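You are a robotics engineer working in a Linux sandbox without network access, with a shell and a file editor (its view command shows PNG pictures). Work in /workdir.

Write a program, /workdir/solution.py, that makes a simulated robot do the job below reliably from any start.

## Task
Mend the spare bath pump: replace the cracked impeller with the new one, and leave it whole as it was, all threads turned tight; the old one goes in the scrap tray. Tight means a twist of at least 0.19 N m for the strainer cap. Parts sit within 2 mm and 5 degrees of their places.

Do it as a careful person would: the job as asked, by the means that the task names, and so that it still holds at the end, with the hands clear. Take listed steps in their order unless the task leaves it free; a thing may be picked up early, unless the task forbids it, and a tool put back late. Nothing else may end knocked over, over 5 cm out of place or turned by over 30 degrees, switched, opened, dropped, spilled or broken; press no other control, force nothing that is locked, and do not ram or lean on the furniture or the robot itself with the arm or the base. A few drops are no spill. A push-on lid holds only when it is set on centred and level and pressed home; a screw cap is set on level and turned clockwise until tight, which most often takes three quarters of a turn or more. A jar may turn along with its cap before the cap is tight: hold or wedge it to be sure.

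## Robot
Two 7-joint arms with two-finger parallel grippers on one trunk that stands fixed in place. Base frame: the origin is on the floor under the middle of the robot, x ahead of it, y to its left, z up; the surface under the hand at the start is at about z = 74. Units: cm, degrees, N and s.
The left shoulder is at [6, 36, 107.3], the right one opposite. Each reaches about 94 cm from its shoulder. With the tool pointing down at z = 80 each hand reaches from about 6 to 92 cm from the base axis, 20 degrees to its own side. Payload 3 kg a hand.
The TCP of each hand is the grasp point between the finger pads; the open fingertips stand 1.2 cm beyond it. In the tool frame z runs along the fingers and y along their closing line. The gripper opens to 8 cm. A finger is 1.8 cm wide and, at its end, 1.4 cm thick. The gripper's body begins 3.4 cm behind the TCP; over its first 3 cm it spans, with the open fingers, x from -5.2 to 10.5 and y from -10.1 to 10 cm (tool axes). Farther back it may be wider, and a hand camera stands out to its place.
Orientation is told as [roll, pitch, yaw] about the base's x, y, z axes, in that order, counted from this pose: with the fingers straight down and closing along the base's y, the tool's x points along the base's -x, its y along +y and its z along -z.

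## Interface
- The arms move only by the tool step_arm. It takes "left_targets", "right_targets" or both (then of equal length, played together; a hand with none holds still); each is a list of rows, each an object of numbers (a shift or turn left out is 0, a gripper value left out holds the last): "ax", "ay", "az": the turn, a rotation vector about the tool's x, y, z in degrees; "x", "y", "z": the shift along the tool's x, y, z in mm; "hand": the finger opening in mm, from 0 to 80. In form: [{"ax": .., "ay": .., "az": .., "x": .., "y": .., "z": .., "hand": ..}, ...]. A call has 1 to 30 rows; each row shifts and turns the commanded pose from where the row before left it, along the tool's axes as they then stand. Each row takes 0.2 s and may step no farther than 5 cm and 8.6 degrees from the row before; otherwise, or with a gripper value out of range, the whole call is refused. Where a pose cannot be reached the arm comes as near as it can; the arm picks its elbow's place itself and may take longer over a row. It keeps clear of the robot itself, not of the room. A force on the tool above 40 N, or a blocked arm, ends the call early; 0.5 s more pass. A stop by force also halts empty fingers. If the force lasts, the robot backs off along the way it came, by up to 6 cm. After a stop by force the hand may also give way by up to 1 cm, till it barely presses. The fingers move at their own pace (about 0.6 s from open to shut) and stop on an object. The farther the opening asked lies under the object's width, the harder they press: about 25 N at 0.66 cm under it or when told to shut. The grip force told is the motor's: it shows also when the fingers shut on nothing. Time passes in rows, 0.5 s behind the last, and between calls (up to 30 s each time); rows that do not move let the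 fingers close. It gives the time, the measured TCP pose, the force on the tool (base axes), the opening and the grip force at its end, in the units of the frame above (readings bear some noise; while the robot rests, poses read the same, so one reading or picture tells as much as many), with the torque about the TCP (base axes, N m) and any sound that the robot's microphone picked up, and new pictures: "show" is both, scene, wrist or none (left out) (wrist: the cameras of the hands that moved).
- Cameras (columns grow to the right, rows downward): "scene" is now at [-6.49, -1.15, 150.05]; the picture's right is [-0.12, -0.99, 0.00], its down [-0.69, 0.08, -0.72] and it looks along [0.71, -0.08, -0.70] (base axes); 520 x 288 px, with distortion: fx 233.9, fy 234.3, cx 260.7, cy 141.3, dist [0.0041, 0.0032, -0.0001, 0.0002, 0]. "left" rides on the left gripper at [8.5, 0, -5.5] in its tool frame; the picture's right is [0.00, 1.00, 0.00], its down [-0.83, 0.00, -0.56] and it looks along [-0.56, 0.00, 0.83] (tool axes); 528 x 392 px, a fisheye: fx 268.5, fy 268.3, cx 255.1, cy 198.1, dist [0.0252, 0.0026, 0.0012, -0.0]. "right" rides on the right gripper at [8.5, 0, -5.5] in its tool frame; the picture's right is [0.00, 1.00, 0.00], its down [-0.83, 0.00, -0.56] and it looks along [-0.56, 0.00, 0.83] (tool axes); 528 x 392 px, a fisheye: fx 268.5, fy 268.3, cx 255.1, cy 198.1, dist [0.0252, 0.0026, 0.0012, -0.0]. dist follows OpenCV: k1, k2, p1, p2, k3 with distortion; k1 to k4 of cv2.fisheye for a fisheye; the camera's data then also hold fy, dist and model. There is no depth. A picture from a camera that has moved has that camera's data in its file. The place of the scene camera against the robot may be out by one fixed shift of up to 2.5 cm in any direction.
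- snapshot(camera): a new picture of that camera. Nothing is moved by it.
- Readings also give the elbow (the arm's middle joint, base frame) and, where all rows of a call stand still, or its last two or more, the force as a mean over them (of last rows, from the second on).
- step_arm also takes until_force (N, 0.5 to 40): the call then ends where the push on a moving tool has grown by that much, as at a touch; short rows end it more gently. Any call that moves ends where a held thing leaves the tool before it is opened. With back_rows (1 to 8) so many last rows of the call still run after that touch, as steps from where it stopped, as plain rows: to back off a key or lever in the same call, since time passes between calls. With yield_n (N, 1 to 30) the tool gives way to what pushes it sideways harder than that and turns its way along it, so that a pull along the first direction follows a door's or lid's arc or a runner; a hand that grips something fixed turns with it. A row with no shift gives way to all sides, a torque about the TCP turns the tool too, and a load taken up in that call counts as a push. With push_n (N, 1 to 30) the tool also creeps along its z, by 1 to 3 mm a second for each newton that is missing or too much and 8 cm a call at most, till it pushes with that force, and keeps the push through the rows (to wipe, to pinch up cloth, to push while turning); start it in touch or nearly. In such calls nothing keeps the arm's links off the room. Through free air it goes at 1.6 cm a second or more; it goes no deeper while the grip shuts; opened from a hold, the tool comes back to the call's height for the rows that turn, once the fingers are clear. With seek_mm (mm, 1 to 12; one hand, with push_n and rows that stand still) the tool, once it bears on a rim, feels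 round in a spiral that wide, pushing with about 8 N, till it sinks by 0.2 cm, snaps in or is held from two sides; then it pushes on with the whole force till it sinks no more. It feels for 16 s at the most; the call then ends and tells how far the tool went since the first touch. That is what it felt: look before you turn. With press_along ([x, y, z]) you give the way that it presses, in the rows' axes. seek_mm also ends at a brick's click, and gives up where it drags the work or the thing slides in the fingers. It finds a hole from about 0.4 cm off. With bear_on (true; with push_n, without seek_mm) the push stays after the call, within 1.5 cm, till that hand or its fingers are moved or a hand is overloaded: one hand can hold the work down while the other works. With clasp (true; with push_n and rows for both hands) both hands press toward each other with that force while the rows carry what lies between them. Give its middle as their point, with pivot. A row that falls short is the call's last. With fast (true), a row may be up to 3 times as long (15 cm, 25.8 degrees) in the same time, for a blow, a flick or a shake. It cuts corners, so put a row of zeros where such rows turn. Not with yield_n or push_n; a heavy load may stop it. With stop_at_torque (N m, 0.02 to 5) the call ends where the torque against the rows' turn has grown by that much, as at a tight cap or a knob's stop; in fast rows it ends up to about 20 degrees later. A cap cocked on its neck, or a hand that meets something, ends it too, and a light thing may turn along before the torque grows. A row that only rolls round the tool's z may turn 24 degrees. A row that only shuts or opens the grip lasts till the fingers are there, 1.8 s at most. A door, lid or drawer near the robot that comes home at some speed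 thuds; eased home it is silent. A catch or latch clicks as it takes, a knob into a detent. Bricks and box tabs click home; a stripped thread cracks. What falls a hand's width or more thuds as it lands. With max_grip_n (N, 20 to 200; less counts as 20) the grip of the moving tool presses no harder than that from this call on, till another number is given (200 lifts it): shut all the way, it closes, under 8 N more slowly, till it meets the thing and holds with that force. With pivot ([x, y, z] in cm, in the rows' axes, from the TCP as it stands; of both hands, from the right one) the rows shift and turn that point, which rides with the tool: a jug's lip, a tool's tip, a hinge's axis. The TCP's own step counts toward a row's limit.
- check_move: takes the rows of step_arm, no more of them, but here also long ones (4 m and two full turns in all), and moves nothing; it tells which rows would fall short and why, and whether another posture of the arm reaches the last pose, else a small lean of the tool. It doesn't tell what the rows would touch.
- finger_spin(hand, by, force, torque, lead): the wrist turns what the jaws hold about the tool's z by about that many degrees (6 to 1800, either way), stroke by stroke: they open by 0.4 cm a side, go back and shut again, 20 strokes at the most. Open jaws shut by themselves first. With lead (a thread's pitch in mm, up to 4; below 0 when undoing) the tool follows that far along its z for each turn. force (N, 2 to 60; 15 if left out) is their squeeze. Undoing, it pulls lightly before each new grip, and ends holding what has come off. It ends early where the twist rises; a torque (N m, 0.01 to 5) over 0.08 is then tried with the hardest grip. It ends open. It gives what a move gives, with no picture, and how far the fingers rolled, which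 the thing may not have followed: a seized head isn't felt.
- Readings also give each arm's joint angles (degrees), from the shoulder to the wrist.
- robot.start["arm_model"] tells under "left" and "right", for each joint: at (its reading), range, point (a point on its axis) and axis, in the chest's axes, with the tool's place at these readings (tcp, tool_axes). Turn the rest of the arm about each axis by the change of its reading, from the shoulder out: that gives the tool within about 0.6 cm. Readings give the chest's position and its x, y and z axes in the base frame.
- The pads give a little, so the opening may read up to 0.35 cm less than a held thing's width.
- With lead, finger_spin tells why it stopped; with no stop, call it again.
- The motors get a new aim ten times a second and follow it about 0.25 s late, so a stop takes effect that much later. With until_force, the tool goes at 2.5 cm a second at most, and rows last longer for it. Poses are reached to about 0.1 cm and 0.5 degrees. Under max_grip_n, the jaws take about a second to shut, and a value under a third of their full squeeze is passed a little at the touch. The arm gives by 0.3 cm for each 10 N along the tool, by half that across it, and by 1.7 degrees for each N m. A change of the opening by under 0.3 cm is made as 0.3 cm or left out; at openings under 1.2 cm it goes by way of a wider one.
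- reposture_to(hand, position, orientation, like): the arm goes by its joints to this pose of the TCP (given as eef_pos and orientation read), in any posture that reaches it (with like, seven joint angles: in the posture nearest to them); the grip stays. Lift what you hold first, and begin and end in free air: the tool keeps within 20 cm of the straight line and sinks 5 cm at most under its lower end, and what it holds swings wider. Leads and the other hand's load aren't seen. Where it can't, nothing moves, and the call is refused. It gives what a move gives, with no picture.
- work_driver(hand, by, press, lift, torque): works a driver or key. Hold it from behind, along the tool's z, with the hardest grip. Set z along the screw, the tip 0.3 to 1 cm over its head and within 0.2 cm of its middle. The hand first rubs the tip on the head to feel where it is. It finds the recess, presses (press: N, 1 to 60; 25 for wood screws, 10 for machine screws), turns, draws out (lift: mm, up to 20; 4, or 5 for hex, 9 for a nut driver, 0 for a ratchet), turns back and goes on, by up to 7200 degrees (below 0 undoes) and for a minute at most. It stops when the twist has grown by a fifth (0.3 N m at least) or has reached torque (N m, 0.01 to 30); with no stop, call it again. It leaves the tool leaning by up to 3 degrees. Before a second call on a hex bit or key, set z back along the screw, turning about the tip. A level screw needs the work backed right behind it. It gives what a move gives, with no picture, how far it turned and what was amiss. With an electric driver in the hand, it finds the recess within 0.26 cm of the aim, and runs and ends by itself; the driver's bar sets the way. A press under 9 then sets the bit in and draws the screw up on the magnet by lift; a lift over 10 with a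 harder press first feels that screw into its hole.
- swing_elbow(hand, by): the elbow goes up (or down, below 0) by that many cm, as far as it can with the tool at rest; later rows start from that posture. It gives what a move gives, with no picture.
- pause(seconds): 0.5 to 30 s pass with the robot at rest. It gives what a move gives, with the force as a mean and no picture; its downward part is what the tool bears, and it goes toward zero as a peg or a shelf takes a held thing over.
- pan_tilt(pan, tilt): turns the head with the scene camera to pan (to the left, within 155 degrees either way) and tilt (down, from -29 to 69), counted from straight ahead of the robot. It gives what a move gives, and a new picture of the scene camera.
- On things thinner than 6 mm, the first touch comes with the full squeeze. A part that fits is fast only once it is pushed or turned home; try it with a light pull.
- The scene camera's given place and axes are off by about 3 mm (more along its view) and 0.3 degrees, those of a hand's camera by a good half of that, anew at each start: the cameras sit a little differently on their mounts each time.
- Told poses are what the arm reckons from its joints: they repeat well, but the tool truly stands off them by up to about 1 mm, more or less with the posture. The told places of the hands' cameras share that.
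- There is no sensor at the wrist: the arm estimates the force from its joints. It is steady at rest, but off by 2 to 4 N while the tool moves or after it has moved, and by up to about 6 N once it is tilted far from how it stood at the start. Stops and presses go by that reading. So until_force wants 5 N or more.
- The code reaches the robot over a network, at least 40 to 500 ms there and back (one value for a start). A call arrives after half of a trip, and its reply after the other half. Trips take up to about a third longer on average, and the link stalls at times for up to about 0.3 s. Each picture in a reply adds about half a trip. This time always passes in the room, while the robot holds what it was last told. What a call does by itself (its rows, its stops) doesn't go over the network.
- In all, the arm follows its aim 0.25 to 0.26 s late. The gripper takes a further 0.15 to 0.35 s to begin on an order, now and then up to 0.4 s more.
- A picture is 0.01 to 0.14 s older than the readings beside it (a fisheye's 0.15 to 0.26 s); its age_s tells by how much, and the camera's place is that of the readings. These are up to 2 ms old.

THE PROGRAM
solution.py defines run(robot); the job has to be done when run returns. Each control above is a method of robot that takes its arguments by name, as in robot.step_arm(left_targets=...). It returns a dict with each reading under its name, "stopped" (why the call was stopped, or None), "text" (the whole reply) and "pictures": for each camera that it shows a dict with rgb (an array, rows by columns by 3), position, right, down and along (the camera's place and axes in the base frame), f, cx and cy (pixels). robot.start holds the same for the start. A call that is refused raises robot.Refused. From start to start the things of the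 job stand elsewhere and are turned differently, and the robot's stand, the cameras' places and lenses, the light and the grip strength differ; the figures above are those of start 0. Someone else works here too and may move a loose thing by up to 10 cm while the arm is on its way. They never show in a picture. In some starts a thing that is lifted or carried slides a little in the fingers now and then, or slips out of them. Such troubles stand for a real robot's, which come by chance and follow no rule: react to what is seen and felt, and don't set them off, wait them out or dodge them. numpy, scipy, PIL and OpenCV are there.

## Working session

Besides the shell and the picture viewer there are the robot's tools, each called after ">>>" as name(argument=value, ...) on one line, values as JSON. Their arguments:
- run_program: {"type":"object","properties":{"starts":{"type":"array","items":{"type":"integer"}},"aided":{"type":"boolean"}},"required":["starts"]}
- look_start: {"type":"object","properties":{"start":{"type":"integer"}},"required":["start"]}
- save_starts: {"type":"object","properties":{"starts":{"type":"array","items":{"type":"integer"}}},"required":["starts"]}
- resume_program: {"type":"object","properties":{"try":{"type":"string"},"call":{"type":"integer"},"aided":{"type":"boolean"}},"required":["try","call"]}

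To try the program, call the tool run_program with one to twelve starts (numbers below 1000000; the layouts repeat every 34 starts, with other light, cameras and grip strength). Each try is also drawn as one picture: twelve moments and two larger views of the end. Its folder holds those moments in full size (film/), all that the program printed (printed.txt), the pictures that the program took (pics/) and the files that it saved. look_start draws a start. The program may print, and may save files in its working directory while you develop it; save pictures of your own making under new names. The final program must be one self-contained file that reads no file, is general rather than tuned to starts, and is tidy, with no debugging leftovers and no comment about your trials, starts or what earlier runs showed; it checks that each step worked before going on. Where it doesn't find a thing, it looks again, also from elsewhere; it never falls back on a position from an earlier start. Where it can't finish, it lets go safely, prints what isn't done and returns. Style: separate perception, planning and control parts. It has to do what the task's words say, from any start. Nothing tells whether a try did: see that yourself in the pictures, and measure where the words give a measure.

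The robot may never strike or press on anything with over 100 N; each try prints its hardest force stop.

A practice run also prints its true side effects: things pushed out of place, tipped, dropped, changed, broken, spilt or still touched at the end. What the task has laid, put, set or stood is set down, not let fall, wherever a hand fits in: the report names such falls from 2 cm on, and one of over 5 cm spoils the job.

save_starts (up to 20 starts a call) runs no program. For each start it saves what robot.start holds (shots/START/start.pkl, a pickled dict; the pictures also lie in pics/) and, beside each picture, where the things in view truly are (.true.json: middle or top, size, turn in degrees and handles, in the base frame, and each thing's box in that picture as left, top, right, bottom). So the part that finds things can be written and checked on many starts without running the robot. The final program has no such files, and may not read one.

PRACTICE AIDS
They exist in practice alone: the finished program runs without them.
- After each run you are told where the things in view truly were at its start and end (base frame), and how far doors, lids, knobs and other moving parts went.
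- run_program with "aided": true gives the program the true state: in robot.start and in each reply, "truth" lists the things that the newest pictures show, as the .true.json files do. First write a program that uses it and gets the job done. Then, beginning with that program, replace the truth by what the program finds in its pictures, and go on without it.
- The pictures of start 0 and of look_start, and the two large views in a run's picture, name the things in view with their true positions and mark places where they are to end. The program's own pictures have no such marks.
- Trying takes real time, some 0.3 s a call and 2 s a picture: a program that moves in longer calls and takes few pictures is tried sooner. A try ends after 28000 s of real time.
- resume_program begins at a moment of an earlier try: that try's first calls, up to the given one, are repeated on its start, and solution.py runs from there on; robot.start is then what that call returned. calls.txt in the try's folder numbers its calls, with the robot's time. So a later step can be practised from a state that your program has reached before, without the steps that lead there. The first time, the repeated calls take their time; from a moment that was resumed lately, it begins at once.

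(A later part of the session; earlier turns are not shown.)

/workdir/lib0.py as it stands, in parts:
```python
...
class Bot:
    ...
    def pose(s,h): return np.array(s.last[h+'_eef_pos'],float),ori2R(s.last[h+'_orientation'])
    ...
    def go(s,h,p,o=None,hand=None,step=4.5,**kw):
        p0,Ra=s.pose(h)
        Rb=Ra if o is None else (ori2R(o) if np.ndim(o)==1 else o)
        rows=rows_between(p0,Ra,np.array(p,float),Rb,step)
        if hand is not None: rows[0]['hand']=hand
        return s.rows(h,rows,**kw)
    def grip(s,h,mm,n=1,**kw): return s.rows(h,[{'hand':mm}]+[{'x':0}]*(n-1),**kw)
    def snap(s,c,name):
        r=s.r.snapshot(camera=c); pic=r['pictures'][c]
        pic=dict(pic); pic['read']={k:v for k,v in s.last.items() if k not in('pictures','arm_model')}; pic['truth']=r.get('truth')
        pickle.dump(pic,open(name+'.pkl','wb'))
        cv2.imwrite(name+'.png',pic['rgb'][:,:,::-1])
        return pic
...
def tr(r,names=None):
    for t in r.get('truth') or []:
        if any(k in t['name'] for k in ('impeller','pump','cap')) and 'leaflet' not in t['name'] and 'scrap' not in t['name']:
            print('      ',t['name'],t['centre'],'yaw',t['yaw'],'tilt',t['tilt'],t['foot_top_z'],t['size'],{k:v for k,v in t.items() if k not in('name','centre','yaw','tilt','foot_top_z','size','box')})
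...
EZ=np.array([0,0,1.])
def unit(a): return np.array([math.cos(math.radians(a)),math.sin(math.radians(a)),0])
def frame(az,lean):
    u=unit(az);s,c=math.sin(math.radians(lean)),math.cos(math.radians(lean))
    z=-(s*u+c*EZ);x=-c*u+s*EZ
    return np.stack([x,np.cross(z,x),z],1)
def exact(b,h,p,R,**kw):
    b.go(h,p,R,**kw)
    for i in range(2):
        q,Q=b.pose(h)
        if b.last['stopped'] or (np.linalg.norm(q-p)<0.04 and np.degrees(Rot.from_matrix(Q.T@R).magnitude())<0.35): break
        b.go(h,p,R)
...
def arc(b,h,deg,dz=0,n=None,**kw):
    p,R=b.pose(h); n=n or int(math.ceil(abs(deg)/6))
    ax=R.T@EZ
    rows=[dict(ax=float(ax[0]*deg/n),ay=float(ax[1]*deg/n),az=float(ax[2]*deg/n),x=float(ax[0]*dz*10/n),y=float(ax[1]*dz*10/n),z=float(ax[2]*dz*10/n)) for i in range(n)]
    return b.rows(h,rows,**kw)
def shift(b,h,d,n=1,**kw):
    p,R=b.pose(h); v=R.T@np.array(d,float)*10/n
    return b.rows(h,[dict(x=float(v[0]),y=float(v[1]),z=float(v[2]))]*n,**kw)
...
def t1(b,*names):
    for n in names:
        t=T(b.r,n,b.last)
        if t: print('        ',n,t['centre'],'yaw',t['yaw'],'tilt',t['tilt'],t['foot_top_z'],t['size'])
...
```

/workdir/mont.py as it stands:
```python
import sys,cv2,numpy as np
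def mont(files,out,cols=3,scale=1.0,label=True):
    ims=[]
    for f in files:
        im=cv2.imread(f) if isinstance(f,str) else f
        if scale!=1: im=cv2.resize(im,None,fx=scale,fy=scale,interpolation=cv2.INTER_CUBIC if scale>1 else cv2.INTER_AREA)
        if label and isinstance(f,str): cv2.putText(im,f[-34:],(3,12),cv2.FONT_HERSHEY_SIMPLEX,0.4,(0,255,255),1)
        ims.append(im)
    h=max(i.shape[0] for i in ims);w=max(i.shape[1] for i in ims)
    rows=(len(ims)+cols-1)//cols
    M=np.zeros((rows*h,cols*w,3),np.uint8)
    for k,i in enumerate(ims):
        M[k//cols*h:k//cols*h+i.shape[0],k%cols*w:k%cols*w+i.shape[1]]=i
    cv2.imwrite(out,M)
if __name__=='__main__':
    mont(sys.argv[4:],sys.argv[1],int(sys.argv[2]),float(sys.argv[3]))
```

>>> resume_program(try="runs/007_start7", call=26, aided=true)

```text
start 7: the program ran to its end; ended at 170 s after 106 calls; force stops 0; side effects: pump body is still touched; picture: runs/008_start7/film.png
truly, at the start (base frame, cm): spare bath pump middle [49.9, -9.3, 78.1], turned -122.0 degrees; new impeller middle [72.5, -20.0, 75.9], turned -85.0 degrees; pump cover middle [49.0, -8.8, 82.9], turned -122.0 degrees; pump filter middle [49.0, -8.8, 83.8], turned -122.0 degrees; strainer cap middle [49.0, -8.8, 83.3], turned -122.0 degrees; pump scrap top [65.5, 23.9, 74.4], turned -63.0 degrees; scrap tray middle [65.5, 23.9, 74.8], turned -63.0 degrees; spare bath pump leaflet middle [95.1, 6.0, 87.3], turned -97.0 degrees; spares dish middle [72.5, -20.0, 74.8], turned -85.0 degrees
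truly, at the end (base frame, cm): spare bath pump middle [56.0, 5.0, 78.1], turned -7.0 degrees; new impeller middle [72.5, -20.0, 75.9], turned -85.0 degrees; pump cover middle [56.0, 3.9, 82.9], turned -7.0 degrees; pump filter middle [56.0, 3.9, 83.8], turned -7.0 degrees; strainer cap middle [55.9, 4.0, 83.8], turned -125.0 degrees; pump scrap top [65.5, 23.9, 74.4], turned -63.0 degrees; scrap tray middle [65.5, 23.9, 74.8], turned -63.0 degrees; spares dish middle [72.5, -20.0, 74.8], turned -85.0 degrees; spare bath pump leaflet middle [95.1, 6.0, 87.3], turned -97.0 degrees
5.0] F [-2.8, 1.0, 5.2] T [0.15, 0.12, -0.2] w 5.65 35.8 | R [55.85, 3.52, 79.29] F [2.3, 1.9, -0.3] T [-0.44, -0.31, -0.06] 
         strainer cap [55.9, 3.9, 83.7] yaw 114.0 tilt 0 [81.4, 86.0] [5.7, 5.7, 4.6]
         spare bath pump [56.0, 5.0, 78.1] yaw -7.0 tilt 0 [74.0, 82.2] [5.6, 7.7, 8.2]
pull t=140.4 | L [55.92, 3.92, 84.69] [0.0, 32.1, 95.1] F [-2.9, 1.6, 1.5] T [0.21, 0.1, -0.18] w 5.65 35.8 | R [55.86, 3.51, 79.31] F [2.3, 1.7, -0.3] T [-0.37, -0.22, 0.02] 
         strainer cap [55.9, 3.9, 83.7] yaw 114.0 tilt 0 [81.4, 86.0] [5.7, 5.7, 4.6]
at t=146.9 | L [55.97, 3.91, 84.61] [0.1, 32.0, 35.2] F [0.9, -1.9, -1.7] T [0.03, 0.21, -0.29] w 6.85 0.0 | R [55.8, 3.6, 79.27] F [-0.6, 3.9, -0.8] T [-0.36, -0.27, -0.08] 
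grip t=148.7 | L [55.94, 3.88, 84.63] [0.3, 32.0, 35.3] F [-0.4, 1.1, -1.0] T [0.06, 0.2, -0.28] w 5.56 36.1 | R [55.85, 3.49, 79.28] F [0.9, 2.2, -0.9] T [-0.25, -0.27, -0.18] 
turned t=151.4 | L [55.92, 3.95, 84.66] [0.2, 32.1, 95.3] F [-0.8, 2.0, 1.8] T [0.17, 0.23, -0.24] w 5.56 35.9 | R [55.85, 3.51, 79.28] F [2.3, 1.9, -1.0] T [-0.19, -0.25, -0.02] 
         strainer cap [55.9, 3.9, 83.8] yaw 174.0 tilt 0 [81.5, 86.0] [5.7, 5.7, 4.6]
         spare bath pump [56.0, 4.9, 78.1] yaw -7.0 tilt 0 [74.0, 82.2] [5.6, 7.7, 8.2]
pull t=152.2 | L [55.9, 3.94, 84.74] [0.2, 32.0, 95.4] F [0.3, 2.2, -1.3] T [0.23, 0.16, -0.26] w 5.56 36.2 | R [55.8, 3.53, 79.33] F [1.4, 2.0, -1.6] T [-0.14, -0.34, 0.02] 
         strainer cap [55.9, 3.9, 83.8] yaw 174.0 tilt 0 [81.5, 86.1] [5.7, 5.7, 4.6]
at t=159.7 | L [55.9, 3.86, 84.73] [0.1, 31.9, 34.9] F [0.1, -1.5, 0.1] T [0.12, 0.15, -0.12] w 6.76 0.0 | R [55.81, 3.59, 79.28] F [-0.9, 3.1, -0.9] T [-0.23, -0.39, -0.12] 
grip t=161.3 | L [55.87, 3.9, 84.73] [0.2, 32.0, 34.9] F [-0.8, -0.8, 0.4] T [0.11, 0.08, -0.1] w 5.67 35.6 | R [55.83, 3.56, 79.28] F [0.4, 3.2, -1.0] T [-0.24, -0.38, -0.15] 
turned t=163.9 | L [55.89, 3.96, 84.78] [0.2, 32.0, 95.4] F [-2.0, -0.6, 5.1] T [0.23, 0.06, -0.16] w 5.67 35.7 | R [55.83, 3.58, 79.29] F [1.1, 3.5, 0.0] T [-0.55, -0.36, -0.12] 
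         strainer cap [55.9, 4.0, 83.8] yaw -125.0 tilt 0 [81.5, 86.1] [5.7, 5.7, 4.6]
         spare bath pump [56.0, 5.0, 78.1] yaw -7.0 tilt 0 [74.0, 82.2] [5.6, 7.7, 8.2]
pull t=164.7 | L [55.9, 3.87, 84.87] [0.1, 31.8, 95.3] F [0.6, 1.3, -1.4] T [0.22, 0.04, -0.19] w 5.67 36.3 | R [55.8, 3.54, 79.35] F [-0.6, 2.7, 0.4] T [-0.47, -0.31, -0.18] 
         strainer cap [55.9, 3.9, 83.9] yaw -125.0 tilt 0 [81.6, 86.2] [5.7, 5.7, 4.6]
```

```bash
cd /workdir; D=$(ls -d runs/*/ | tail -1); cat ${D}printed.txt | cut -c1-250; python3 mont.py view/m.png 3 1.2 ${D}h0.png ${D}w0.png ${D}s0.png ${D}h3.png ${D}h6.png ${D}h10.png; tail -3 ${D}calls.txt
```

```text
at t=42.8 | L [55.95, 3.89, 84.26] [-0.2, 31.7, 34.7] F [-0.4, -1.9, 0.9] T [0.12, -0.02, -0.2] w 8.0 0.0 | R [55.83, 3.52, 79.26] F [-0.2, 5.1, 0.2] T [-0.17, -0.42, -0.05] 
grip t=44.5 | L [55.92, 3.9, 84.26] [-0.2, 31.7, 34.7] F [-0.6, -1.4, 1.0] T [0.12, -0.04, -0.19] w 5.67 36.0 | R [55.83, 3.52, 79.26] F [-0.2, 5.3, 0.3] T [-0.25, -0.41, -0.07] 
  turn t=45.9 | L [55.89, 3.91, 84.26] [-0.3, 31.7, 36.1] F [-0.2, -1.8, 1.3] T [0.21, -0.04, -0.51] w 5.67 35.5 | R [55.81, 3.52, 79.26] F [-0.6, 4.3, 0.0] T [-0.28, -0.38, 0.19] 
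         strainer cap [55.9, 3.9, 83.3] yaw -6.0 tilt 0 [81.0, 85.6] [5.7, 5.7, 4.6]
         spare bath pump [56.0, 5.0, 78.1] yaw -6.0 tilt 0 [74.0, 82.2] [5.6, 7.7, 8.2]
  turn t=46.7 | L [55.89, 3.97, 84.26] [-0.3, 31.7, 38.0] F [0.8, -2.9, 1.9] T [0.24, -0.06, -0.56] w 5.67 36.4 | R [55.8, 3.54, 79.26] F [-1.0, 4.9, 0.0] T [-0.29, -0.37, 0.26] 
         strainer cap [55.9, 3.9, 83.3] yaw -4.0 tilt 0 [81.0, 85.6] [5.7, 5.7, 4.6]
         spare bath pump [56.0, 5.0, 78.1] yaw -6.0 tilt 0 [74.0, 82.2] [5.6, 7.7, 8.2]
  turn t=47.5 | L [55.93, 3.96, 84.26] [-0.3, 31.7, 40.1] F [0.0, -1.0, 2.0] T [0.04, -0.05, -0.55] w 5.67 35.8 | R [55.84, 3.54, 79.26] F [0.5, 5.1, -0.3] T [-0.28, -0.41, 0.2] 
         strainer cap [55.9, 3.9, 83.3] yaw -2.0 tilt 0 [81.0, 85.6] [5.7, 5.7, 4.6]
         spare bath pump [56.0, 5.0, 78.1] yaw -6.0 tilt 0 [74.0, 82.2] [5.6, 7.7, 8.2]
  turn t=48.3 | L [55.88, 3.98, 84.26] [-0.3, 31.7, 42.4] F [0.1, -1.8, 1.5] T [0.01, -0.03, -0.53] w 5.67 35.8 | R [55.8, 3.56, 79.26] F [0.0, 4.7, 0.0] T [-0.28, -0.41, 0.14] 
         strainer cap [55.8, 3.9, 83.3] yaw 1.0 tilt 0 [81.0, 85.6] [5.7, 5.7, 4.6]
         spare bath pump [56.0, 5.0, 78.1] yaw -6.0 tilt 0 [74.0, 82.2] [5.6, 7.7, 8.2]
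  turn t=49.1 | L [55.9, 3.98, 84.27] [-0.3, 31.7, 44.2] F [-0.7, -1.1, 1.7] T [0.06, -0.09, -0.59] w 5.67 35.6 | R [55.81, 3.55, 79.26] F [0.5, 5.0, -0.3] T [-0.28, -0.43, 0.16] 
         strainer cap [55.9, 3.9, 83.3] yaw 2.0 tilt 0 [81.0, 85.6] [5.7, 5.7, 4.6]
         spare bath pump [56.0, 5.0, 78.1] yaw -7.0 tilt 0 [74.0, 82.2] [5.6, 7.7, 8.2]
  turn t=50.0 | L [55.91, 3.99, 84.27] [-0.2, 31.8, 46.3] F [-2.1, -0.1, 2.2] T [-0.08, 0.0, -0.51] w 5.67 35.8 | R [55.81, 3.56, 79.26] F [0.6, 5.2, -0.2] T [-0.3, -0.37, 0.1] 
         strainer cap [55.9, 3.9, 83.3] yaw 5.0 tilt 0 [81.0, 85.6] [5.7, 5.7, 4.6]
         spare bath pump [56.0, 5.0, 78.1] yaw -7.0 tilt 0 [74.0, 82.2] [5.6, 7.7, 8.2]
turned t=52.2 | L [55.89, 4.02, 84.31] [-0.1, 31.8, 95.0] F [-1.8, 0.5, 2.1] T [0.03, 0.2, -0.22] w 5.67 36.5 | R [55.83, 3.56, 79.27] F [1.6, 4.0, -0.3] T [-0.26, -0.32, -0.03] 
         strainer cap [55.9, 4.0, 83.4] yaw 53.0 tilt 0 [81.1, 85.6] [5.7, 5.7, 4.6]
         spare bath pump [56.0, 5.0, 78.1] yaw -7.0 tilt 0 [74.0, 82.2] [5.6, 7.7, 8.2]
pull t=53.0 | L [55.93, 3.94, 84.36] [-0.1, 31.7, 95.0] F [-0.6, 1.6, -1.7] T [0.03, 0.23, -0.23] w 5.67 36.0 | R [55.87, 3.5, 79.31] F [1.3, 2.8, -0.3] T [-0.13, -0.22, -0.11] 
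         strainer cap [55.9, 3.9, 83.4] yaw 53.0 tilt 0 [81.1, 85.7] [5.7, 5.7, 4.6]
at t=60.1 | L [55.97, 3.8, 84.43] [0.3, 32.0, 34.9] F [0.5, -1.9, 2.6] T [0.21, 0.05, -0.32] w 6.76 0.1 | R [55.82, 3.6, 79.24] F [0.1, 3.0, -1.0] T [-0.14, -0.3, 0.06] 
grip t=61.8 | L [55.94, 3.9, 84.41] [0.1, 32.1, 35.3] F [-3.0, -0.6, 2.7] T [0.3, 0.03, -0.22] w 5.65 35.8 | R [55.88, 3.52, 79.26] F [2.3, 3.2, -0.6] T [-0.33, -0.25, -0.03] 
turned t=64.5 | L [55.92, 3.94, 84.45] [0.2, 31.9, 95.4] F [-4.5, 0.2, 3.3] T [0.07, 0.08, -0.18] w 5.65 35.8 | R [55.87, 3.57, 79.26] F [2.8, 2.9, -1.3] T [-0.26, -0.38, -0.04] 
         strainer cap [55.9, 4.0, 83.4] yaw 113.0 tilt 0 [81.1, 85.7] [5.7, 5.7, 4.6]
         spare bath pump [56.1, 5.0, 78.1] yaw -7.0 tilt 0 [74.0, 82.2] [5.6, 7.7, 8.2]
pull t=65.3 | L [55.95, 3.94, 84.53] [0.3, 31.8, 95.5] F [-4.1, 1.1, -1.8] T [0.11, 0.01, -0.19] w 5.65 36.1 | R [55.89, 3.57, 79.34] F [2.0, 2.4, -1.5] T [-0.23, -0.36, -0.03] 
         strainer cap [56.0, 3.9, 83.5] yaw 113.0 tilt 0 [81.2, 85.8] [5.7, 5.7, 4.6]
at t=73.6 | L [55.86, 3.93, 84.39] [0.3, 31.8, 35.3] F [-0.6, -2.0, 1.5] T [0.19, -0.12, -0.24] w 6.85 0.1 | R [55.82, 3.58, 79.26] F [-0.1, 3.3, -0.5] T [-0.27, -0.56, -0.03] 
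grip t=75.3 | L [55.87, 3.94, 84.39] [0.3, 31.8, 35.3] F [-0.9, -2.1, 1.5] T [0.22, -0.14, -0.24] w 5.59 36.2 | R [55.82, 3.57, 79.26] F [-0.3, 3.4, -0.6] T [-0.26, -0.52, -0.07] 
turned t=78.0 | L [55.84, 4.03, 84.42] [0.3, 31.8, 95.1] F [0.0, -1.6, -0.1] T [0.21, 0.14, -0.24] w 5.59 36.0 | R [55.81, 3.61, 79.26] F [1.2, 4.2, -1.5] T [-0.21, -0.47, 0.11] 
         strainer cap [55.9, 4.0, 83.5] yaw 173.0 tilt 0 [81.2, 85.7] [5.7, 5.7, 4.6]
         spare bath pump [56.0, 5.1, 78.1] yaw -7.0 tilt 0 [74.0, 82.2] [5.6, 7.7, 8.2]
pull t=78.8 | L [55.9, 3.96, 84.52] [0.3, 31.7, 95.0] F [0.5, -0.6, -3.0] T [0.15, 0.16, -0.26] w 5.59 36.0 | R [55.85, 3.57, 79.34] F [0.8, 4.3, -1.6] T [-0.24, -0.43, 0.0] 
         strainer cap [55.9, 3.9, 83.5] yaw 173.0 tilt 0 [81.2, 85.8] [5.7, 5.7, 4.6]
at t=86.1 | L [55.97, 3.88, 84.41] [-0.3, 32.3, 34.6] F [-1.8, -2.3, 1.2] T [0.18, -0.22, -0.13] w 6.78 0.1 | R [55.81, 3.6, 79.27] F [-0.3, 5.2, -1.4] T [-0.33, -0.53, 0.06] 
grip t=87.8 | L [55.93, 3.96, 84.41] [-0.2, 32.4, 34.7] F [-2.3, -1.1, 0.9] T [0.16, -0.19, -0.11] w 5.67 36.1 | R [55.82, 3.58, 79.27] F [0.6, 4.0, -1.4] T [-0.33, -0.53, 0.11] 
turned t=90.4 | L [55.88, 4.01, 84.45] [-0.3, 32.4, 94.8] F [-1.1, -0.7, 2.9] T [0.14, 0.23, -0.29] w 5.67 36.2 | R [55.84, 3.57, 79.27] F [2.8, 2.9, -0.3] T [-0.17, -0.41, 0.11] 
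         strainer cap [55.9, 3.9, 83.5] yaw -127.0 tilt 0 [81.2, 85.8] [5.7, 5.7, 4.6]
         spare bath pump [56.0, 5.0, 78.1] yaw -7.0 tilt 0 [74.0, 82.2] [5.6, 7.7, 8.2]
pull t=91.3 | L [55.9, 4.0, 84.55] [-0.3, 32.2, 94.7] F [-0.2, 0.4, -2.7] T [0.18, 0.19, -0.28] w 5.67 35.9 | R [55.84, 3.55, 79.35] F [1.4, 2.7, -1.1] T [-0.11, -0.39, -0.09] 
         strainer cap [55.9, 3.9, 83.6] yaw -127.0 tilt 0 [81.3, 85.9] [5.7, 5.7, 4.6]
at t=97.2 | L [55.96, 3.9, 84.49] [0.2, 32.1, 34.9] F [0.8, 0.0, -0.4] T [0.0, 0.17, -0.26] w 6.76 0.0 | R [55.79, 3.6, 79.27] F [0.5, 3.4, -1.3] T [-0.19, -0.45, 0.06] 
grip t=99.0 | L [55.91, 3.96, 84.43] [0.1, 32.0, 35.2] F [0.1, 1.0, -1.1] T [-0.06, 0.21, -0.24] w 5.65 36.0 | R [55.8, 3.58, 79.27] F [1.2, 3.1, -1.8] T [-0.17, -0.39, -0.02] 
turned t=101.7 | L [55.86, 4.0, 84.5] [0.1, 31.8, 95.2] F [0.8, 0.8, 1.0] T [0.19, 0.16, -0.39] w 5.65 36.3 | R [55.79, 3.59, 79.29] F [1.6, 2.4, -1.6] T [-0.2, -0.31, 0.07] 
         strainer cap [55.9, 4.0, 83.6] yaw -67.0 tilt 0 [81.3, 85.9] [5.7, 5.7, 4.6]
         spare bath pump [56.0, 5.0, 78.1] yaw -7.0 tilt 0 [74.0, 82.2] [5.6, 7.7, 8.2]
pull t=102.6 | L [55.93, 3.93, 84.57] [0.1, 31.7, 95.1] F [0.1, 1.8, -1.7] T [0.15, 0.17, -0.4] w 5.65 36.5 | R [55.86, 3.52, 79.35] F [2.5, 2.3, -1.9] T [-0.18, -0.38, 0.05] 
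         strainer cap [55.9, 3.9, 83.6] yaw -67.0 tilt 0 [81.3, 85.9] [5.7, 5.7, 4.6]
at t=110.3 | L [55.92, 3.92, 84.56] [0.2, 31.5, 35.1] F [-0.3, -1.6, 0.6] T [0.24, 0.03, -0.22] w 6.85 0.1 | R [55.79, 3.59, 79.27] F [-0.1, 3.3, -1.1] T [-0.3, -0.43, 0.04] 
grip t=112.1 | L [55.92, 3.95, 84.58] [0.2, 31.5, 35.2] F [-0.6, -1.4, 0.5] T [0.25, 0.07, -0.24] w 5.56 36.0 | R [55.81, 3.58, 79.27] F [0.9, 3.2, -1.2] T [-0.28, -0.39, 0.0] 
turned t=114.7 | L [55.88, 4.04, 84.62] [0.2, 31.6, 95.3] F [-0.9, -2.0, 3.7] T [0.24, 0.29, -0.18] w 5.56 36.0 | R [55.83, 3.6, 79.27] F [3.1, 3.7, -1.1] T [-0.26, -0.46, 0.04] 
         strainer cap [55.9, 4.0, 83.6] yaw -6.0 tilt 0 [81.3, 85.9] [5.7, 5.7, 4.6]
         spare bath pump [56.0, 5.0, 78.1] yaw -7.0 tilt 0 [74.0, 82.2] [5.6, 7.7, 8.2]
pull t=115.5 | L [55.92, 4.0, 84.64] [0.3, 31.5, 95.3] F [0.0, -0.8, -0.4] T [0.2, 0.3, -0.19] w 5.56 35.8 | R [55.87, 3.55, 79.3] F [2.5, 3.2, -1.1] T [-0.22, -0.42, 0.07] 
         strainer cap [55.9, 3.9, 83.6] yaw -6.0 tilt 0 [81.3, 85.9] [5.7, 5.7, 4.6]
at t=122.8 | L [55.96, 3.86, 84.54] [-0.4, 31.9, 34.6] F [-1.8, -0.3, 3.5] T [0.12, -0.27, -0.17] w 6.76 0.0 | R [55.79, 3.6, 79.27] F [0.3, 3.5, -0.5] T [-0.24, -0.4, 0.14] 
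grip t=124.5 | L [55.91, 3.92, 84.55] [-0.2, 31.9, 34.7] F [-2.9, 0.8, 3.6] T [0.15, -0.28, -0.15] w 5.67 35.9 | R [55.81, 3.56, 79.27] F [2.0, 2.4, -0.7] T [-0.16, -0.28, 0.18] 
turned t=127.3 | L [55.86, 3.97, 84.61] [-0.3, 31.8, 94.5] F [-0.5, -0.6, 5.3] T [0.3, 0.14, -0.18] w 5.67 35.5 | R [55.79, 3.6, 79.27] F [1.3, 3.0, -0.6] T [-0.27, -0.32, 0.1] 
         strainer cap [55.9, 4.0, 83.7] yaw 54.0 tilt 0 [81.4, 85.9] [5.7, 5.7, 4.6]
         spare bath pump [56.0, 5.0, 78.1] yaw -7.0 tilt 0 [74.0, 82.2] [5.6, 7.7, 8.2]
pull t=128.1 | L [55.87, 3.93, 84.66] [-0.3, 31.7, 94.5] F [0.4, 0.5, -1.5] T [0.35, 0.16, -0.21] w 5.67 35.9 | R [55.82, 3.55, 79.33] F [0.4, 1.3, -0.8] T [-0.15, -0.33, 0.0] 
         strainer cap [55.9, 3.9, 83.7] yaw 54.0 tilt 0 [81.4, 86.0] [5.7, 5.7, 4.6]
at t=135.2 | L [55.97, 3.87, 84.64] [-0.1, 32.3, 35.2] F [-1.5, -0.6, 1.8] T [0.07, -0.08, -0.15] w 6.76 0.0 | R [55.82, 3.61, 79.25] F [0.1, 3.3, -0.8] T [-0.22, -0.28, 0.17] 
grip t=137.0 | L [55.93, 3.91, 84.65] [0.0, 32.4, 34.8] F [-2.7, 1.1, 2.8] T [0.04, -0.07, -0.17] w 5.65 36.1 | R [55.83, 3.52, 79.3] F [0.9, 1.8, -1.3] T [-0.14, -0.26, 0.04] 
turned t=139.6 | L [55.91, 3.94, 84.67] [-0.1, 32.3, 95.0] F [-2.8, 1.0, 5.2] T [0.15, 0.12, -0.2] w 5.65 35.8 | R [55.85, 3.52, 79.29] F [2.3, 1.9, -0.3] T [-0.44, -0.31, -0.06] 
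         strainer cap [55.9, 3.9, 83.7] yaw 114.0 tilt 0 [81.4, 86.0] [5.7, 5.7, 4.6]
         spare bath pump [56.0, 5.0, 78.1] yaw -7.0 tilt 0 [74.0, 82.2] [5.6, 7.7, 8.2]
pull t=140.4 | L [55.92, 3.92, 84.69] [0.0, 32.1, 95.1] F [-2.9, 1.6, 1.5] T [0.21, 0.1, -0.18] w 5.65 35.8 | R [55.86, 3.51, 79.31] F [2.3, 1.7, -0.3] T [-0.37, -0.22, 0.02] 
         strainer cap [55.9, 3.9, 83.7] yaw 114.0 tilt 0 [81.4, 86.0] [5.7, 5.7, 4.6]
at t=146.9 | L [55.97, 3.91, 84.61] [0.1, 32.0, 35.2] F [0.9, -1.9, -1.7] T [0.03, 0.21, -0.29] w 6.85 0.0 | R [55.8, 3.6, 79.27] F [-0.6, 3.9, -0.8] T [-0.36, -0.27, -0.08] 
grip t=148.7 | L [55.94, 3.88, 84.63] [0.3, 32.0, 35.3] F [-0.4, 1.1, -1.0] T [0.06, 0.2, -0.28] w 5.56 36.1 | R [55.85, 3.49, 79.28] F [0.9, 2.2, -0.9] T [-0.25, -0.27, -0.18] 
turned t=151.4 | L [55.92, 3.95, 84.66] [0.2, 32.1, 95.3] F [-0.8, 2.0, 1.8] T [0.17, 0.23, -0.24] w 5.56 35.9 | R [55.85, 3.51, 79.28] F [2.3, 1.9, -1.0] T [-0.19, -0.25, -0.02] 
         strainer cap [55.9, 3.9, 83.8] yaw 174.0 tilt 0 [81.5, 86.0] [5.7, 5.7, 4.6]
         spare bath pump [56.0, 4.9, 78.1] yaw -7.0 tilt 0 [74.0, 82.2] [5.6, 7.7, 8.2]
pull t=152.2 | L [55.9, 3.94, 84.74] [0.2, 32.0, 95.4] F [0.3, 2.2, -1.3] T [0.23, 0.16, -0.26] w 5.56 36.2 | R [55.8, 3.53, 79.33] F [1.4, 2.0, -1.6] T [-0.14, -0.34, 0.02] 
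         strainer cap [55.9, 3.9, 83.8] yaw 174.0 tilt 0 [81.5, 86.1] [5.7, 5.7, 4.6]
at t=159.7 | L [55.9, 3.86, 84.73] [0.1, 31.9, 34.9] F [0.1, -1.5, 0.1] T [0.12, 0.15, -0.12] w 6.76 0.0 | R [55.81, 3.59, 79.28] F [-0.9, 3.1, -0.9] T [-0.23, -0.39, -0.12] 
grip t=161.3 | L [55.87, 3.9, 84.73] [0.2, 32.0, 34.9] F [-0.8, -0.8, 0.4] T [0.11, 0.08, -0.1] w 5.67 35.6 | R [55.83, 3.56, 79.28] F [0.4, 3.2, -1.0] T [-0.24, -0.38, -0.15] 
turned t=163.9 | L [55.89, 3.96, 84.78] [0.2, 32.0, 95.4] F [-2.0, -0.6, 5.1] T [0.23, 0.06, -0.16] w 5.67 35.7 | R [55.83, 3.58, 79.29] F [1.1, 3.5, 0.0] T [-0.55, -0.36, -0.12] 
         strainer cap [55.9, 4.0, 83.8] yaw -125.0 tilt 0 [81.5, 86.1] [5.7, 5.7, 4.6]
         spare bath pump [56.0, 5.0, 78.1] yaw -7.0 tilt 0 [74.0, 82.2] [5.6, 7.7, 8.2]
pull t=164.7 | L [55.9, 3.87, 84.87] [0.1, 31.8, 95.3] F [0.6, 1.3, -1.4] T [0.22, 0.04, -0.19] w 5.67 36.3 | R [55.8, 3.54, 79.35] F [-0.6, 2.7, 0.4] T [-0.47, -0.31, -0.18] 
         strainer cap [55.9, 3.9, 83.9] yaw -125.0 tilt 0 [81.6, 86.2] [5.7, 5.7, 4.6]
130 165.6 s snapshot
131 166.9 s step_arm
132 169.5 s step_arm
```

View /workdir/view/m.png

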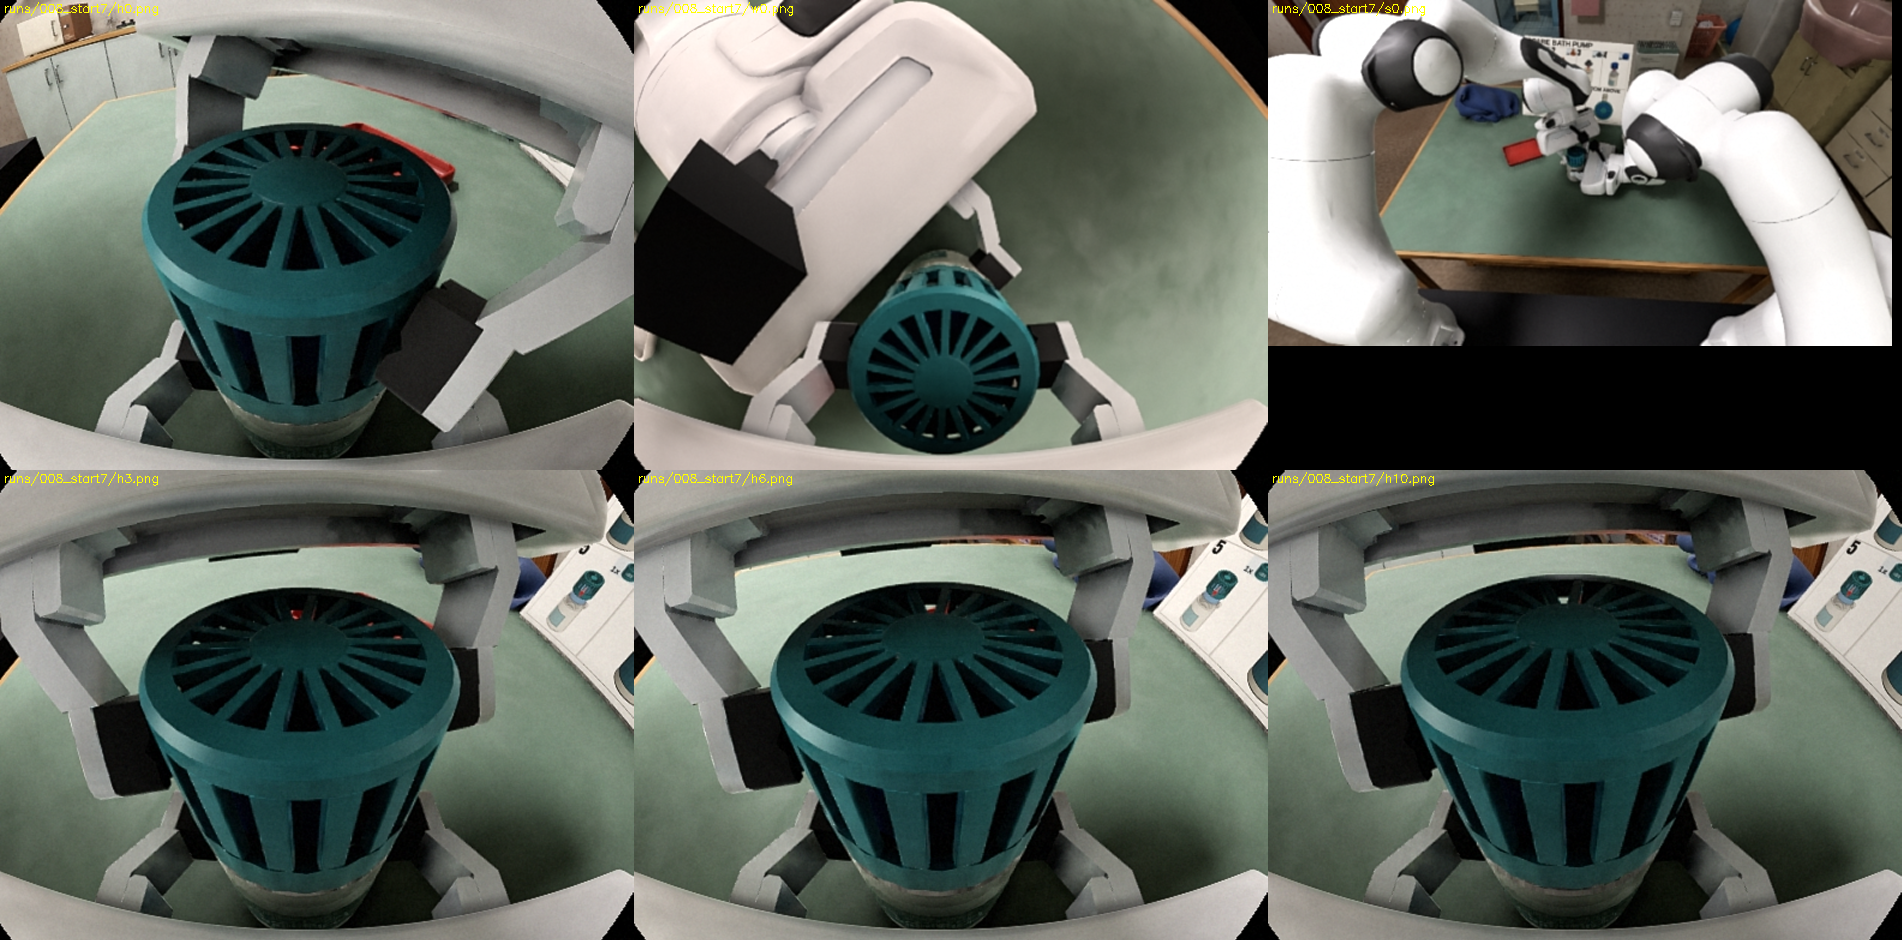

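```bash
cd /workdir; cat >> lib0.py <<'E'
def one(b,h,tag=''):
    L=b.last
    print(tag,'t=%.0f'%L['time'],L[h+'_eef_pos'],'F',L[h+'_force'],'Tz',L[h+'_ft_torque'][2],'w',L[h+'_gripper_width'],L[h+'_grip_force'],L['stopped'] or '')
    skip=('time','eef_pos','orientation','force:','ft_torque','gripper_width','joint angles','elbow','chest','head pan','joints allow')
    for l in L['text'].split('\n'):
        if not any(k in l[:28] for k in skip): print('   >>',l)
E
cat > e6.py <<'E'
def run(robot):
    b=Bot(robot)
    H,W='right','left'
    P=np.array([55.92,3.92,0.]); aW=80
    for k in range(8):
        z=84.75+0.05*k
        exact(b,W,P+z*EZ,frame(aW-45,32),step=2)
        b.grip(W,0); arc(b,W,60,0.05); one(b,W,'turned'); z0=b.last[W+'_eef_pos'][2]
        shift(b,W,[0,0,0.5]); one(b,W,'pull'); t1(b,'strainer cap')
        if b.last[W+'_eef_pos'][2]-z0>0.4: break
        shift(b,W,[0,0,-0.5])
        b.grip(W,68); arc(b,W,-60)
    else: return
    b.snap(H,'h0')
    shift(b,W,[0,0,2],4); one(b,W,'up'); b.snap(H,'h1'); t1(b,'strainer cap','pump filter','pump cover')
    shift(b,W,[0,0,2.5],4); one(b,W,'up'); b.snap(H,'h2'); t1(b,'strainer cap','pump filter','pump cover')
    p,R=b.pose(W)
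    b.go(W,[44,22,p[2]],frame(aW,32)); b.go(W,[44,22,78],frame(aW,32)); one(b,W)
    shift(b,W,[0,0,-1.5],15,until_force=6); one(b,W,'set'); t1(b,'strainer cap')
    b.grip(W,80); shift(b,W,[0,0,12],4); t1(b,'strainer cap')
    b.go(W,P+90*EZ+unit(aW)*2,frame(aW,32)); b.snap(H,'h3'); b.snap(W,'w3'); tr(b.last)
E
cat lib0.py e6.py > solution.py
```

```text
(no output)
```

>>> resume_program(try="runs/008_start7", call=132, aided=true)

```text
start 7: the program ran to its end; ended at 238 s after 52 calls; force stops 0; side effects: pump body is still touched; picture: runs/009_start7/film.png
truly, at the start (base frame, cm): spare bath pump middle [49.9, -9.3, 78.1], turned -122.0 degrees; new impeller middle [72.5, -20.0, 75.9], turned -85.0 degrees; pump cover middle [49.0, -8.8, 82.9], turned -122.0 degrees; pump filter middle [49.0, -8.8, 83.8], turned -122.0 degrees; strainer cap middle [49.0, -8.8, 83.3], turned -122.0 degrees; pump scrap top [65.5, 23.9, 74.4], turned -63.0 degrees; scrap tray middle [65.5, 23.9, 74.8], turned -63.0 degrees; spare bath pump leaflet middle [95.1, 6.0, 87.3], turned -97.0 degrees; spares dish middle [72.5, -20.0, 74.8], turned -85.0 degrees
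truly, at the end (base frame, cm): spare bath pump middle [56.0, 5.0, 78.1], turned -7.0 degrees; new impeller middle [72.5, -20.0, 75.9], turned -85.0 degrees; pump cover middle [55.9, 3.9, 82.9], turned -7.0 degrees; pump filter middle [55.9, 3.9, 83.8], turned -7.0 degrees; strainer cap middle [44.1, 22.0, 76.3], turned 160.0 degrees; pump scrap top [65.5, 23.9, 74.4], turned -63.0 degrees; scrap tray middle [65.5, 23.9, 74.8], turned -63.0 degrees; spares dish middle [72.5, -20.0, 74.8], turned -85.0 degrees; spare bath pump leaflet middle [95.1, 6.0, 87.3], turned -97.0 degrees
l t=189 [55.9, 3.94, 85.02] F [2.1, 0.2, -4.1] Tz -0.29 w 5.59 35.8 
         strainer cap [55.9, 3.9, 84.1] yaw -6.0 tilt 0 [81.8, 86.4] [5.7, 5.7, 4.6]
turned t=199 [55.92, 3.98, 84.88] F [-3.6, -0.5, 1.8] Tz -0.13 w 5.65 36.1 
pull t=200 [55.91, 3.93, 85.07] F [-1.2, 1.4, -4.5] Tz -0.18 w 5.65 36.0 
         strainer cap [55.9, 3.9, 84.2] yaw 55.0 tilt 0 [81.9, 86.5] [5.7, 5.7, 4.6]
turned t=211 [55.89, 3.94, 84.99] F [-2.3, -0.9, 4.5] Tz -0.1 w 5.67 36.1 
pull t=212 [55.88, 3.92, 85.18] F [-0.4, 0.3, -5.7] Tz -0.05 w 5.67 35.7 
         strainer cap [55.9, 4.0, 84.2] yaw 115.0 tilt 0 [81.9, 86.5] [5.7, 5.7, 4.6]
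turned t=223 [55.85, 3.98, 84.96] F [1.7, -1.0, 3.5] Tz -0.22 w 5.59 36.4 
pull t=224 [55.89, 3.94, 85.45] F [1.4, -1.9, 2.7] Tz -0.26 w 5.59 36.1 
         strainer cap [55.9, 3.9, 84.6] yaw 175.0 tilt 0 [82.3, 86.9] [5.7, 5.7, 4.6]
up t=226 [55.87, 3.91, 87.4] F [1.1, -1.6, 0.3] Tz -0.36 w 5.59 35.5 
         strainer cap [55.9, 3.9, 86.5] yaw 175.0 tilt 0 [84.2, 88.8] [5.7, 5.7, 4.6]
         pump filter [56.0, 3.9, 83.8] yaw -7.0 tilt 0 [82.5, 85.2] [4.5, 4.5, 2.6]
up t=227 [55.87, 3.88, 89.87] F [1.4, 0.2, 2.3] Tz -0.36 w 5.61 35.9 
         strainer cap [55.9, 3.9, 89.0] yaw 175.0 tilt 0 [86.7, 91.3] [5.7, 5.7, 4.6]
         pump filter [56.0, 3.9, 83.8] yaw -7.0 tilt 0 [82.5, 85.2] [4.5, 4.5, 2.6]
         pump cover [56.0, 3.9, 82.9] yaw -7.0 tilt 0 [81.6, 84.2] [4.7, 4.7, 2.6]
 t=230 [44.01, 22.02, 78.04] F [-0.5, -1.1, 2.6] Tz 0.0 w 5.61 36.2 
set t=234 [44.05, 22.03, 77.17] F [0.2, -1.7, 2.2] Tz 0.01 w 5.61 35.9 stopped in row 13 (left hand): the force on the tool changed by as much as was asked; the commanded pose now lies on the row's line, as far along as the tool got
   >> stopped in row 13 (left hand): the force on the tool changed by as much as was asked; the commanded pose now lies on the row's line, as far along as the tool got
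         strainer cap [44.1, 22.0, 76.3] yaw 160.0 tilt 0 [74.0, 78.6] [5.7, 5.7, 4.6]
         strainer cap [44.1, 22.0, 76.3] yaw 160.0 tilt 0 [74.0, 78.5] [5.7, 5.7, 4.6]
       spare bath pump [56.0, 5.0, 78.1] yaw -7.0 tilt 0 [74.0, 82.2] [5.6, 7.7, 8.2] {}
       new impeller [72.5, -20.0, 75.9] yaw -85.0 tilt 0 [74.4, 77.4] [3.4, 3.4, 3.0] {}
       pump cover [55.9, 3.9, 82.9] yaw -7.0 tilt 0 [81.6, 84.2] [4.7, 4.7, 2.6] {}
       pump filter [55.9, 3.9, 83.8] yaw -7.0 tilt 0 [82.5, 85.2] [4.5, 4.5, 2.6] {}
       strainer cap [44.1, 22.0, 76.3] yaw 160.0 tilt 0 [74.0, 78.5] [5.7, 5.7, 4.6] {}
```

```bash
cd /workdir; D=$(ls -d runs/*/ | tail -1); head -30 ${D}printed.txt | cut -c1-200; python3 mont.py view/m.png 3 1.2 ${D}h[0-3].png ${D}w3.png; tail -1 ${D}calls.txt
```

```text
turned t=176 [55.91, 4.02, 84.84] F [-2.5, 0.8, 3.8] Tz -0.18 w 5.65 36.0 
pull t=177 [55.86, 4.04, 85.04] F [-0.2, 1.1, -5.2] Tz -0.17 w 5.65 36.7 
         strainer cap [55.9, 3.9, 84.0] yaw -65.0 tilt 0 [81.8, 86.3] [5.7, 5.7, 4.6]
turned t=188 [55.85, 4.01, 84.85] F [0.8, -0.6, 5.6] Tz -0.31 w 5.59 36.2 
pull t=189 [55.9, 3.94, 85.02] F [2.1, 0.2, -4.1] Tz -0.29 w 5.59 35.8 
         strainer cap [55.9, 3.9, 84.1] yaw -6.0 tilt 0 [81.8, 86.4] [5.7, 5.7, 4.6]
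turned t=199 [55.92, 3.98, 84.88] F [-3.6, -0.5, 1.8] Tz -0.13 w 5.65 36.1 
pull t=200 [55.91, 3.93, 85.07] F [-1.2, 1.4, -4.5] Tz -0.18 w 5.65 36.0 
         strainer cap [55.9, 3.9, 84.2] yaw 55.0 tilt 0 [81.9, 86.5] [5.7, 5.7, 4.6]
turned t=211 [55.89, 3.94, 84.99] F [-2.3, -0.9, 4.5] Tz -0.1 w 5.67 36.1 
pull t=212 [55.88, 3.92, 85.18] F [-0.4, 0.3, -5.7] Tz -0.05 w 5.67 35.7 
         strainer cap [55.9, 4.0, 84.2] yaw 115.0 tilt 0 [81.9, 86.5] [5.7, 5.7, 4.6]
turned t=223 [55.85, 3.98, 84.96] F [1.7, -1.0, 3.5] Tz -0.22 w 5.59 36.4 
pull t=224 [55.89, 3.94, 85.45] F [1.4, -1.9, 2.7] Tz -0.26 w 5.59 36.1 
         strainer cap [55.9, 3.9, 84.6] yaw 175.0 tilt 0 [82.3, 86.9] [5.7, 5.7, 4.6]
up t=226 [55.87, 3.91, 87.4] F [1.1, -1.6, 0.3] Tz -0.36 w 5.59 35.5 
         strainer cap [55.9, 3.9, 86.5] yaw 175.0 tilt 0 [84.2, 88.8] [5.7, 5.7, 4.6]
         pump filter [56.0, 3.9, 83.8] yaw -7.0 tilt 0 [82.5, 85.2] [4.5, 4.5, 2.6]
up t=227 [55.87, 3.88, 89.87] F [1.4, 0.2, 2.3] Tz -0.36 w 5.61 35.9 
         strainer cap [55.9, 3.9, 89.0] yaw 175.0 tilt 0 [86.7, 91.3] [5.7, 5.7, 4.6]
         pump filter [56.0, 3.9, 83.8] yaw -7.0 tilt 0 [82.5, 85.2] [4.5, 4.5, 2.6]
         pump cover [56.0, 3.9, 82.9] yaw -7.0 tilt 0 [81.6, 84.2] [4.7, 4.7, 2.6]
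 t=230 [44.01, 22.02, 78.04] F [-0.5, -1.1, 2.6] Tz 0.0 w 5.61 36.2 
set t=234 [44.05, 22.03, 77.17] F [0.2, -1.7, 2.2] Tz 0.01 w 5.61 35.9 stopped in row 13 (left hand): the force on the tool changed by as much as was asked; the commanded pose now lies on the row's li
   >> stopped in row 13 (left hand): the force on the tool changed by as much as was asked; the commanded pose now lies on the row's line, as far along as the tool got
         strainer cap [44.1, 22.0, 76.3] yaw 160.0 tilt 0 [74.0, 78.6] [5.7, 5.7, 4.6]
         strainer cap [44.1, 22.0, 76.3] yaw 160.0 tilt 0 [74.0, 78.5] [5.7, 5.7, 4.6]
       spare bath pump [56.0, 5.0, 78.1] yaw -7.0 tilt 0 [74.0, 82.2] [5.6, 7.7, 8.2] {}
       new impeller [72.5, -20.0, 75.9] yaw -85.0 tilt 0 [74.4, 77.4] [3.4, 3.4, 3.0] {}
       pump cover [55.9, 3.9, 82.9] yaw -7.0 tilt 0 [81.6, 84.2] [4.7, 4.7, 2.6] {}
184 238.2 s snapshot
```

View /workdir/view/m.png

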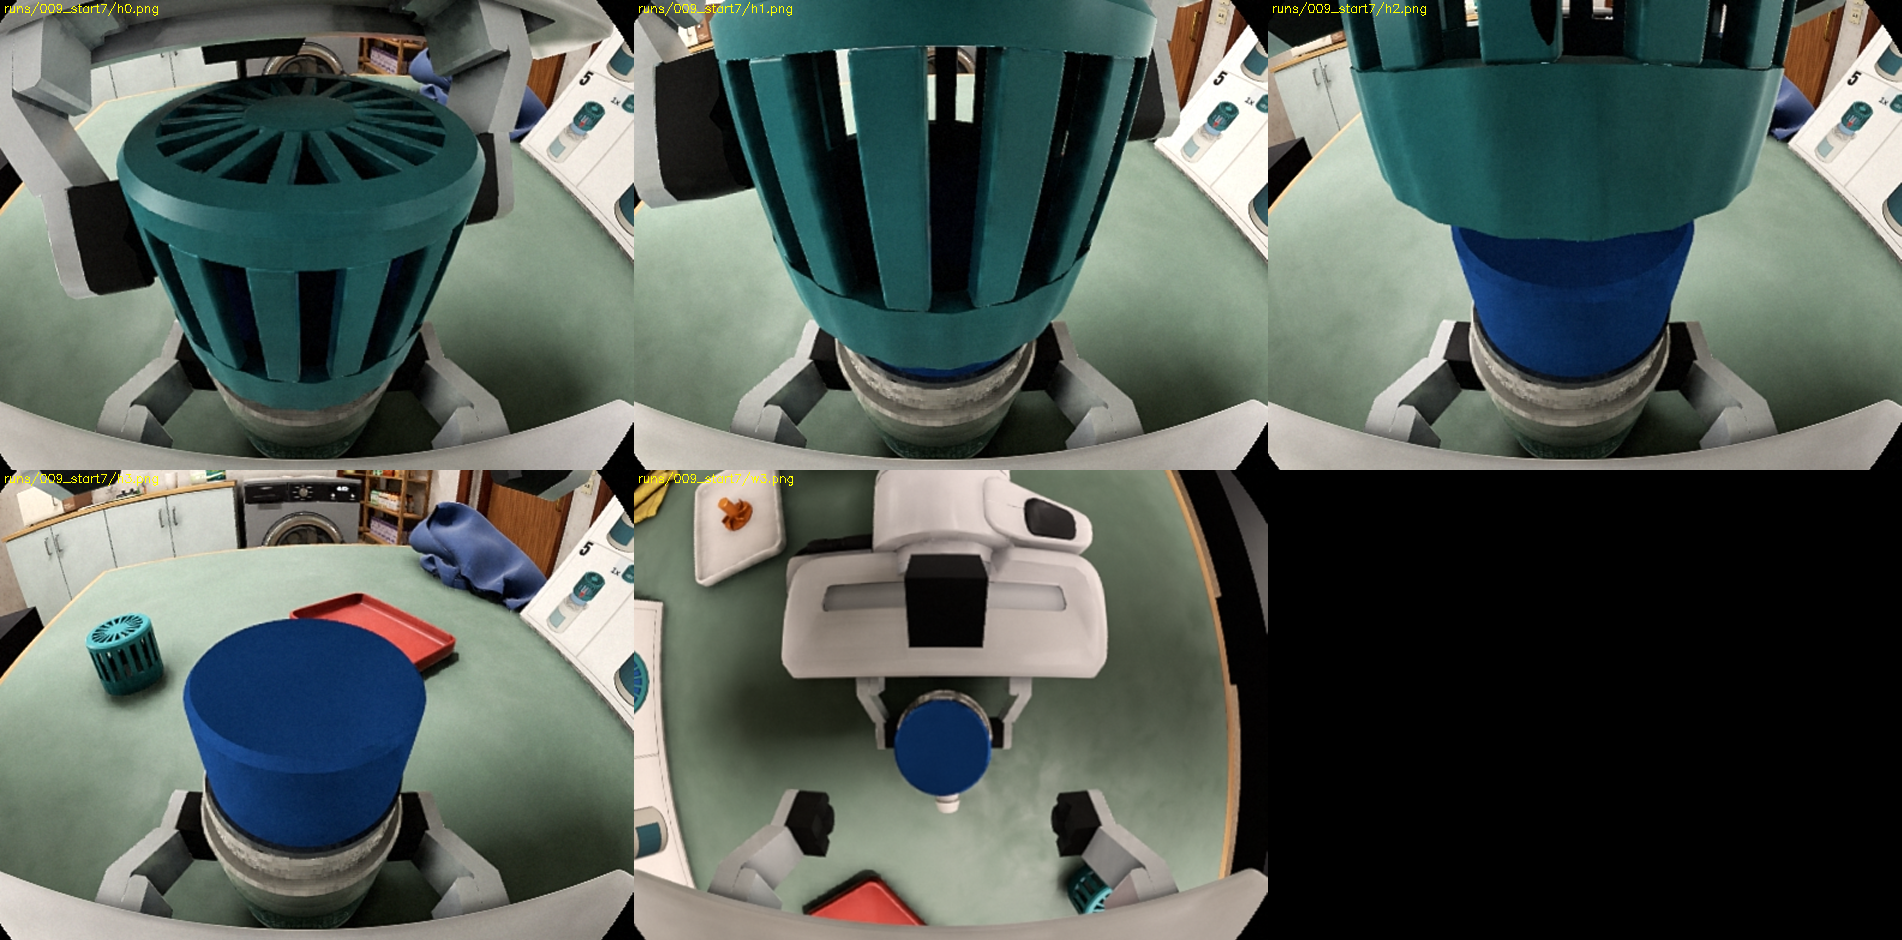

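```bash
cd /workdir; cat > e7.py <<'E'
def run(robot):
    b=Bot(robot)
    H,W='right','left'
    P=np.array([55.95,3.92,0.]); aW=80; R=frame(aW,32)
    exact(b,W,P+84.3*EZ,R,step=2)
    for w in (46,43,40,37):
        b.grip(W,w,max_grip_n=20); one(b,W,'grip%d'%w)
    b.snap(H,'h0')
    for i in range(4):
        shift(b,W,[0,0,0.5]); one(b,W,'up'); t1(b,'pump filter','pump cover')
    shift(b,W,[0,0,1.5],2); b.snap(H,'h1'); b.snap(W,'w1')
    b.go(W,[56,18,88],R); b.go(W,[56,18,76.6],R)
    shift(b,W,[0,0,-1.2],12,until_force=5); one(b,W,'set'); t1(b,'pump filter')
    b.grip(W,70); shift(b,W,[0,0,12],4); t1(b,'pump filter')
    b.go(W,P+88*EZ+unit(aW)*2,R); b.snap(H,'h2'); b.snap(W,'w2')
    b.grip(W,45); exact(b,W,P+84.2*EZ,R,step=2)
    b.grip(W,0); one(b,W,'grip'); b.snap(H,'h3'); b.snap(W,'w3')
    for i in range(4):
        shift(b,W,[0,0,0.3]); one(b,W,'up'); t1(b,'pump cover')
    shift(b,W,[0,0,2.5],3); b.snap(H,'h4'); b.snap(W,'w4'); tr(b.last)
E
cat lib0.py e7.py > solution.py
```

```text
(no output)
```

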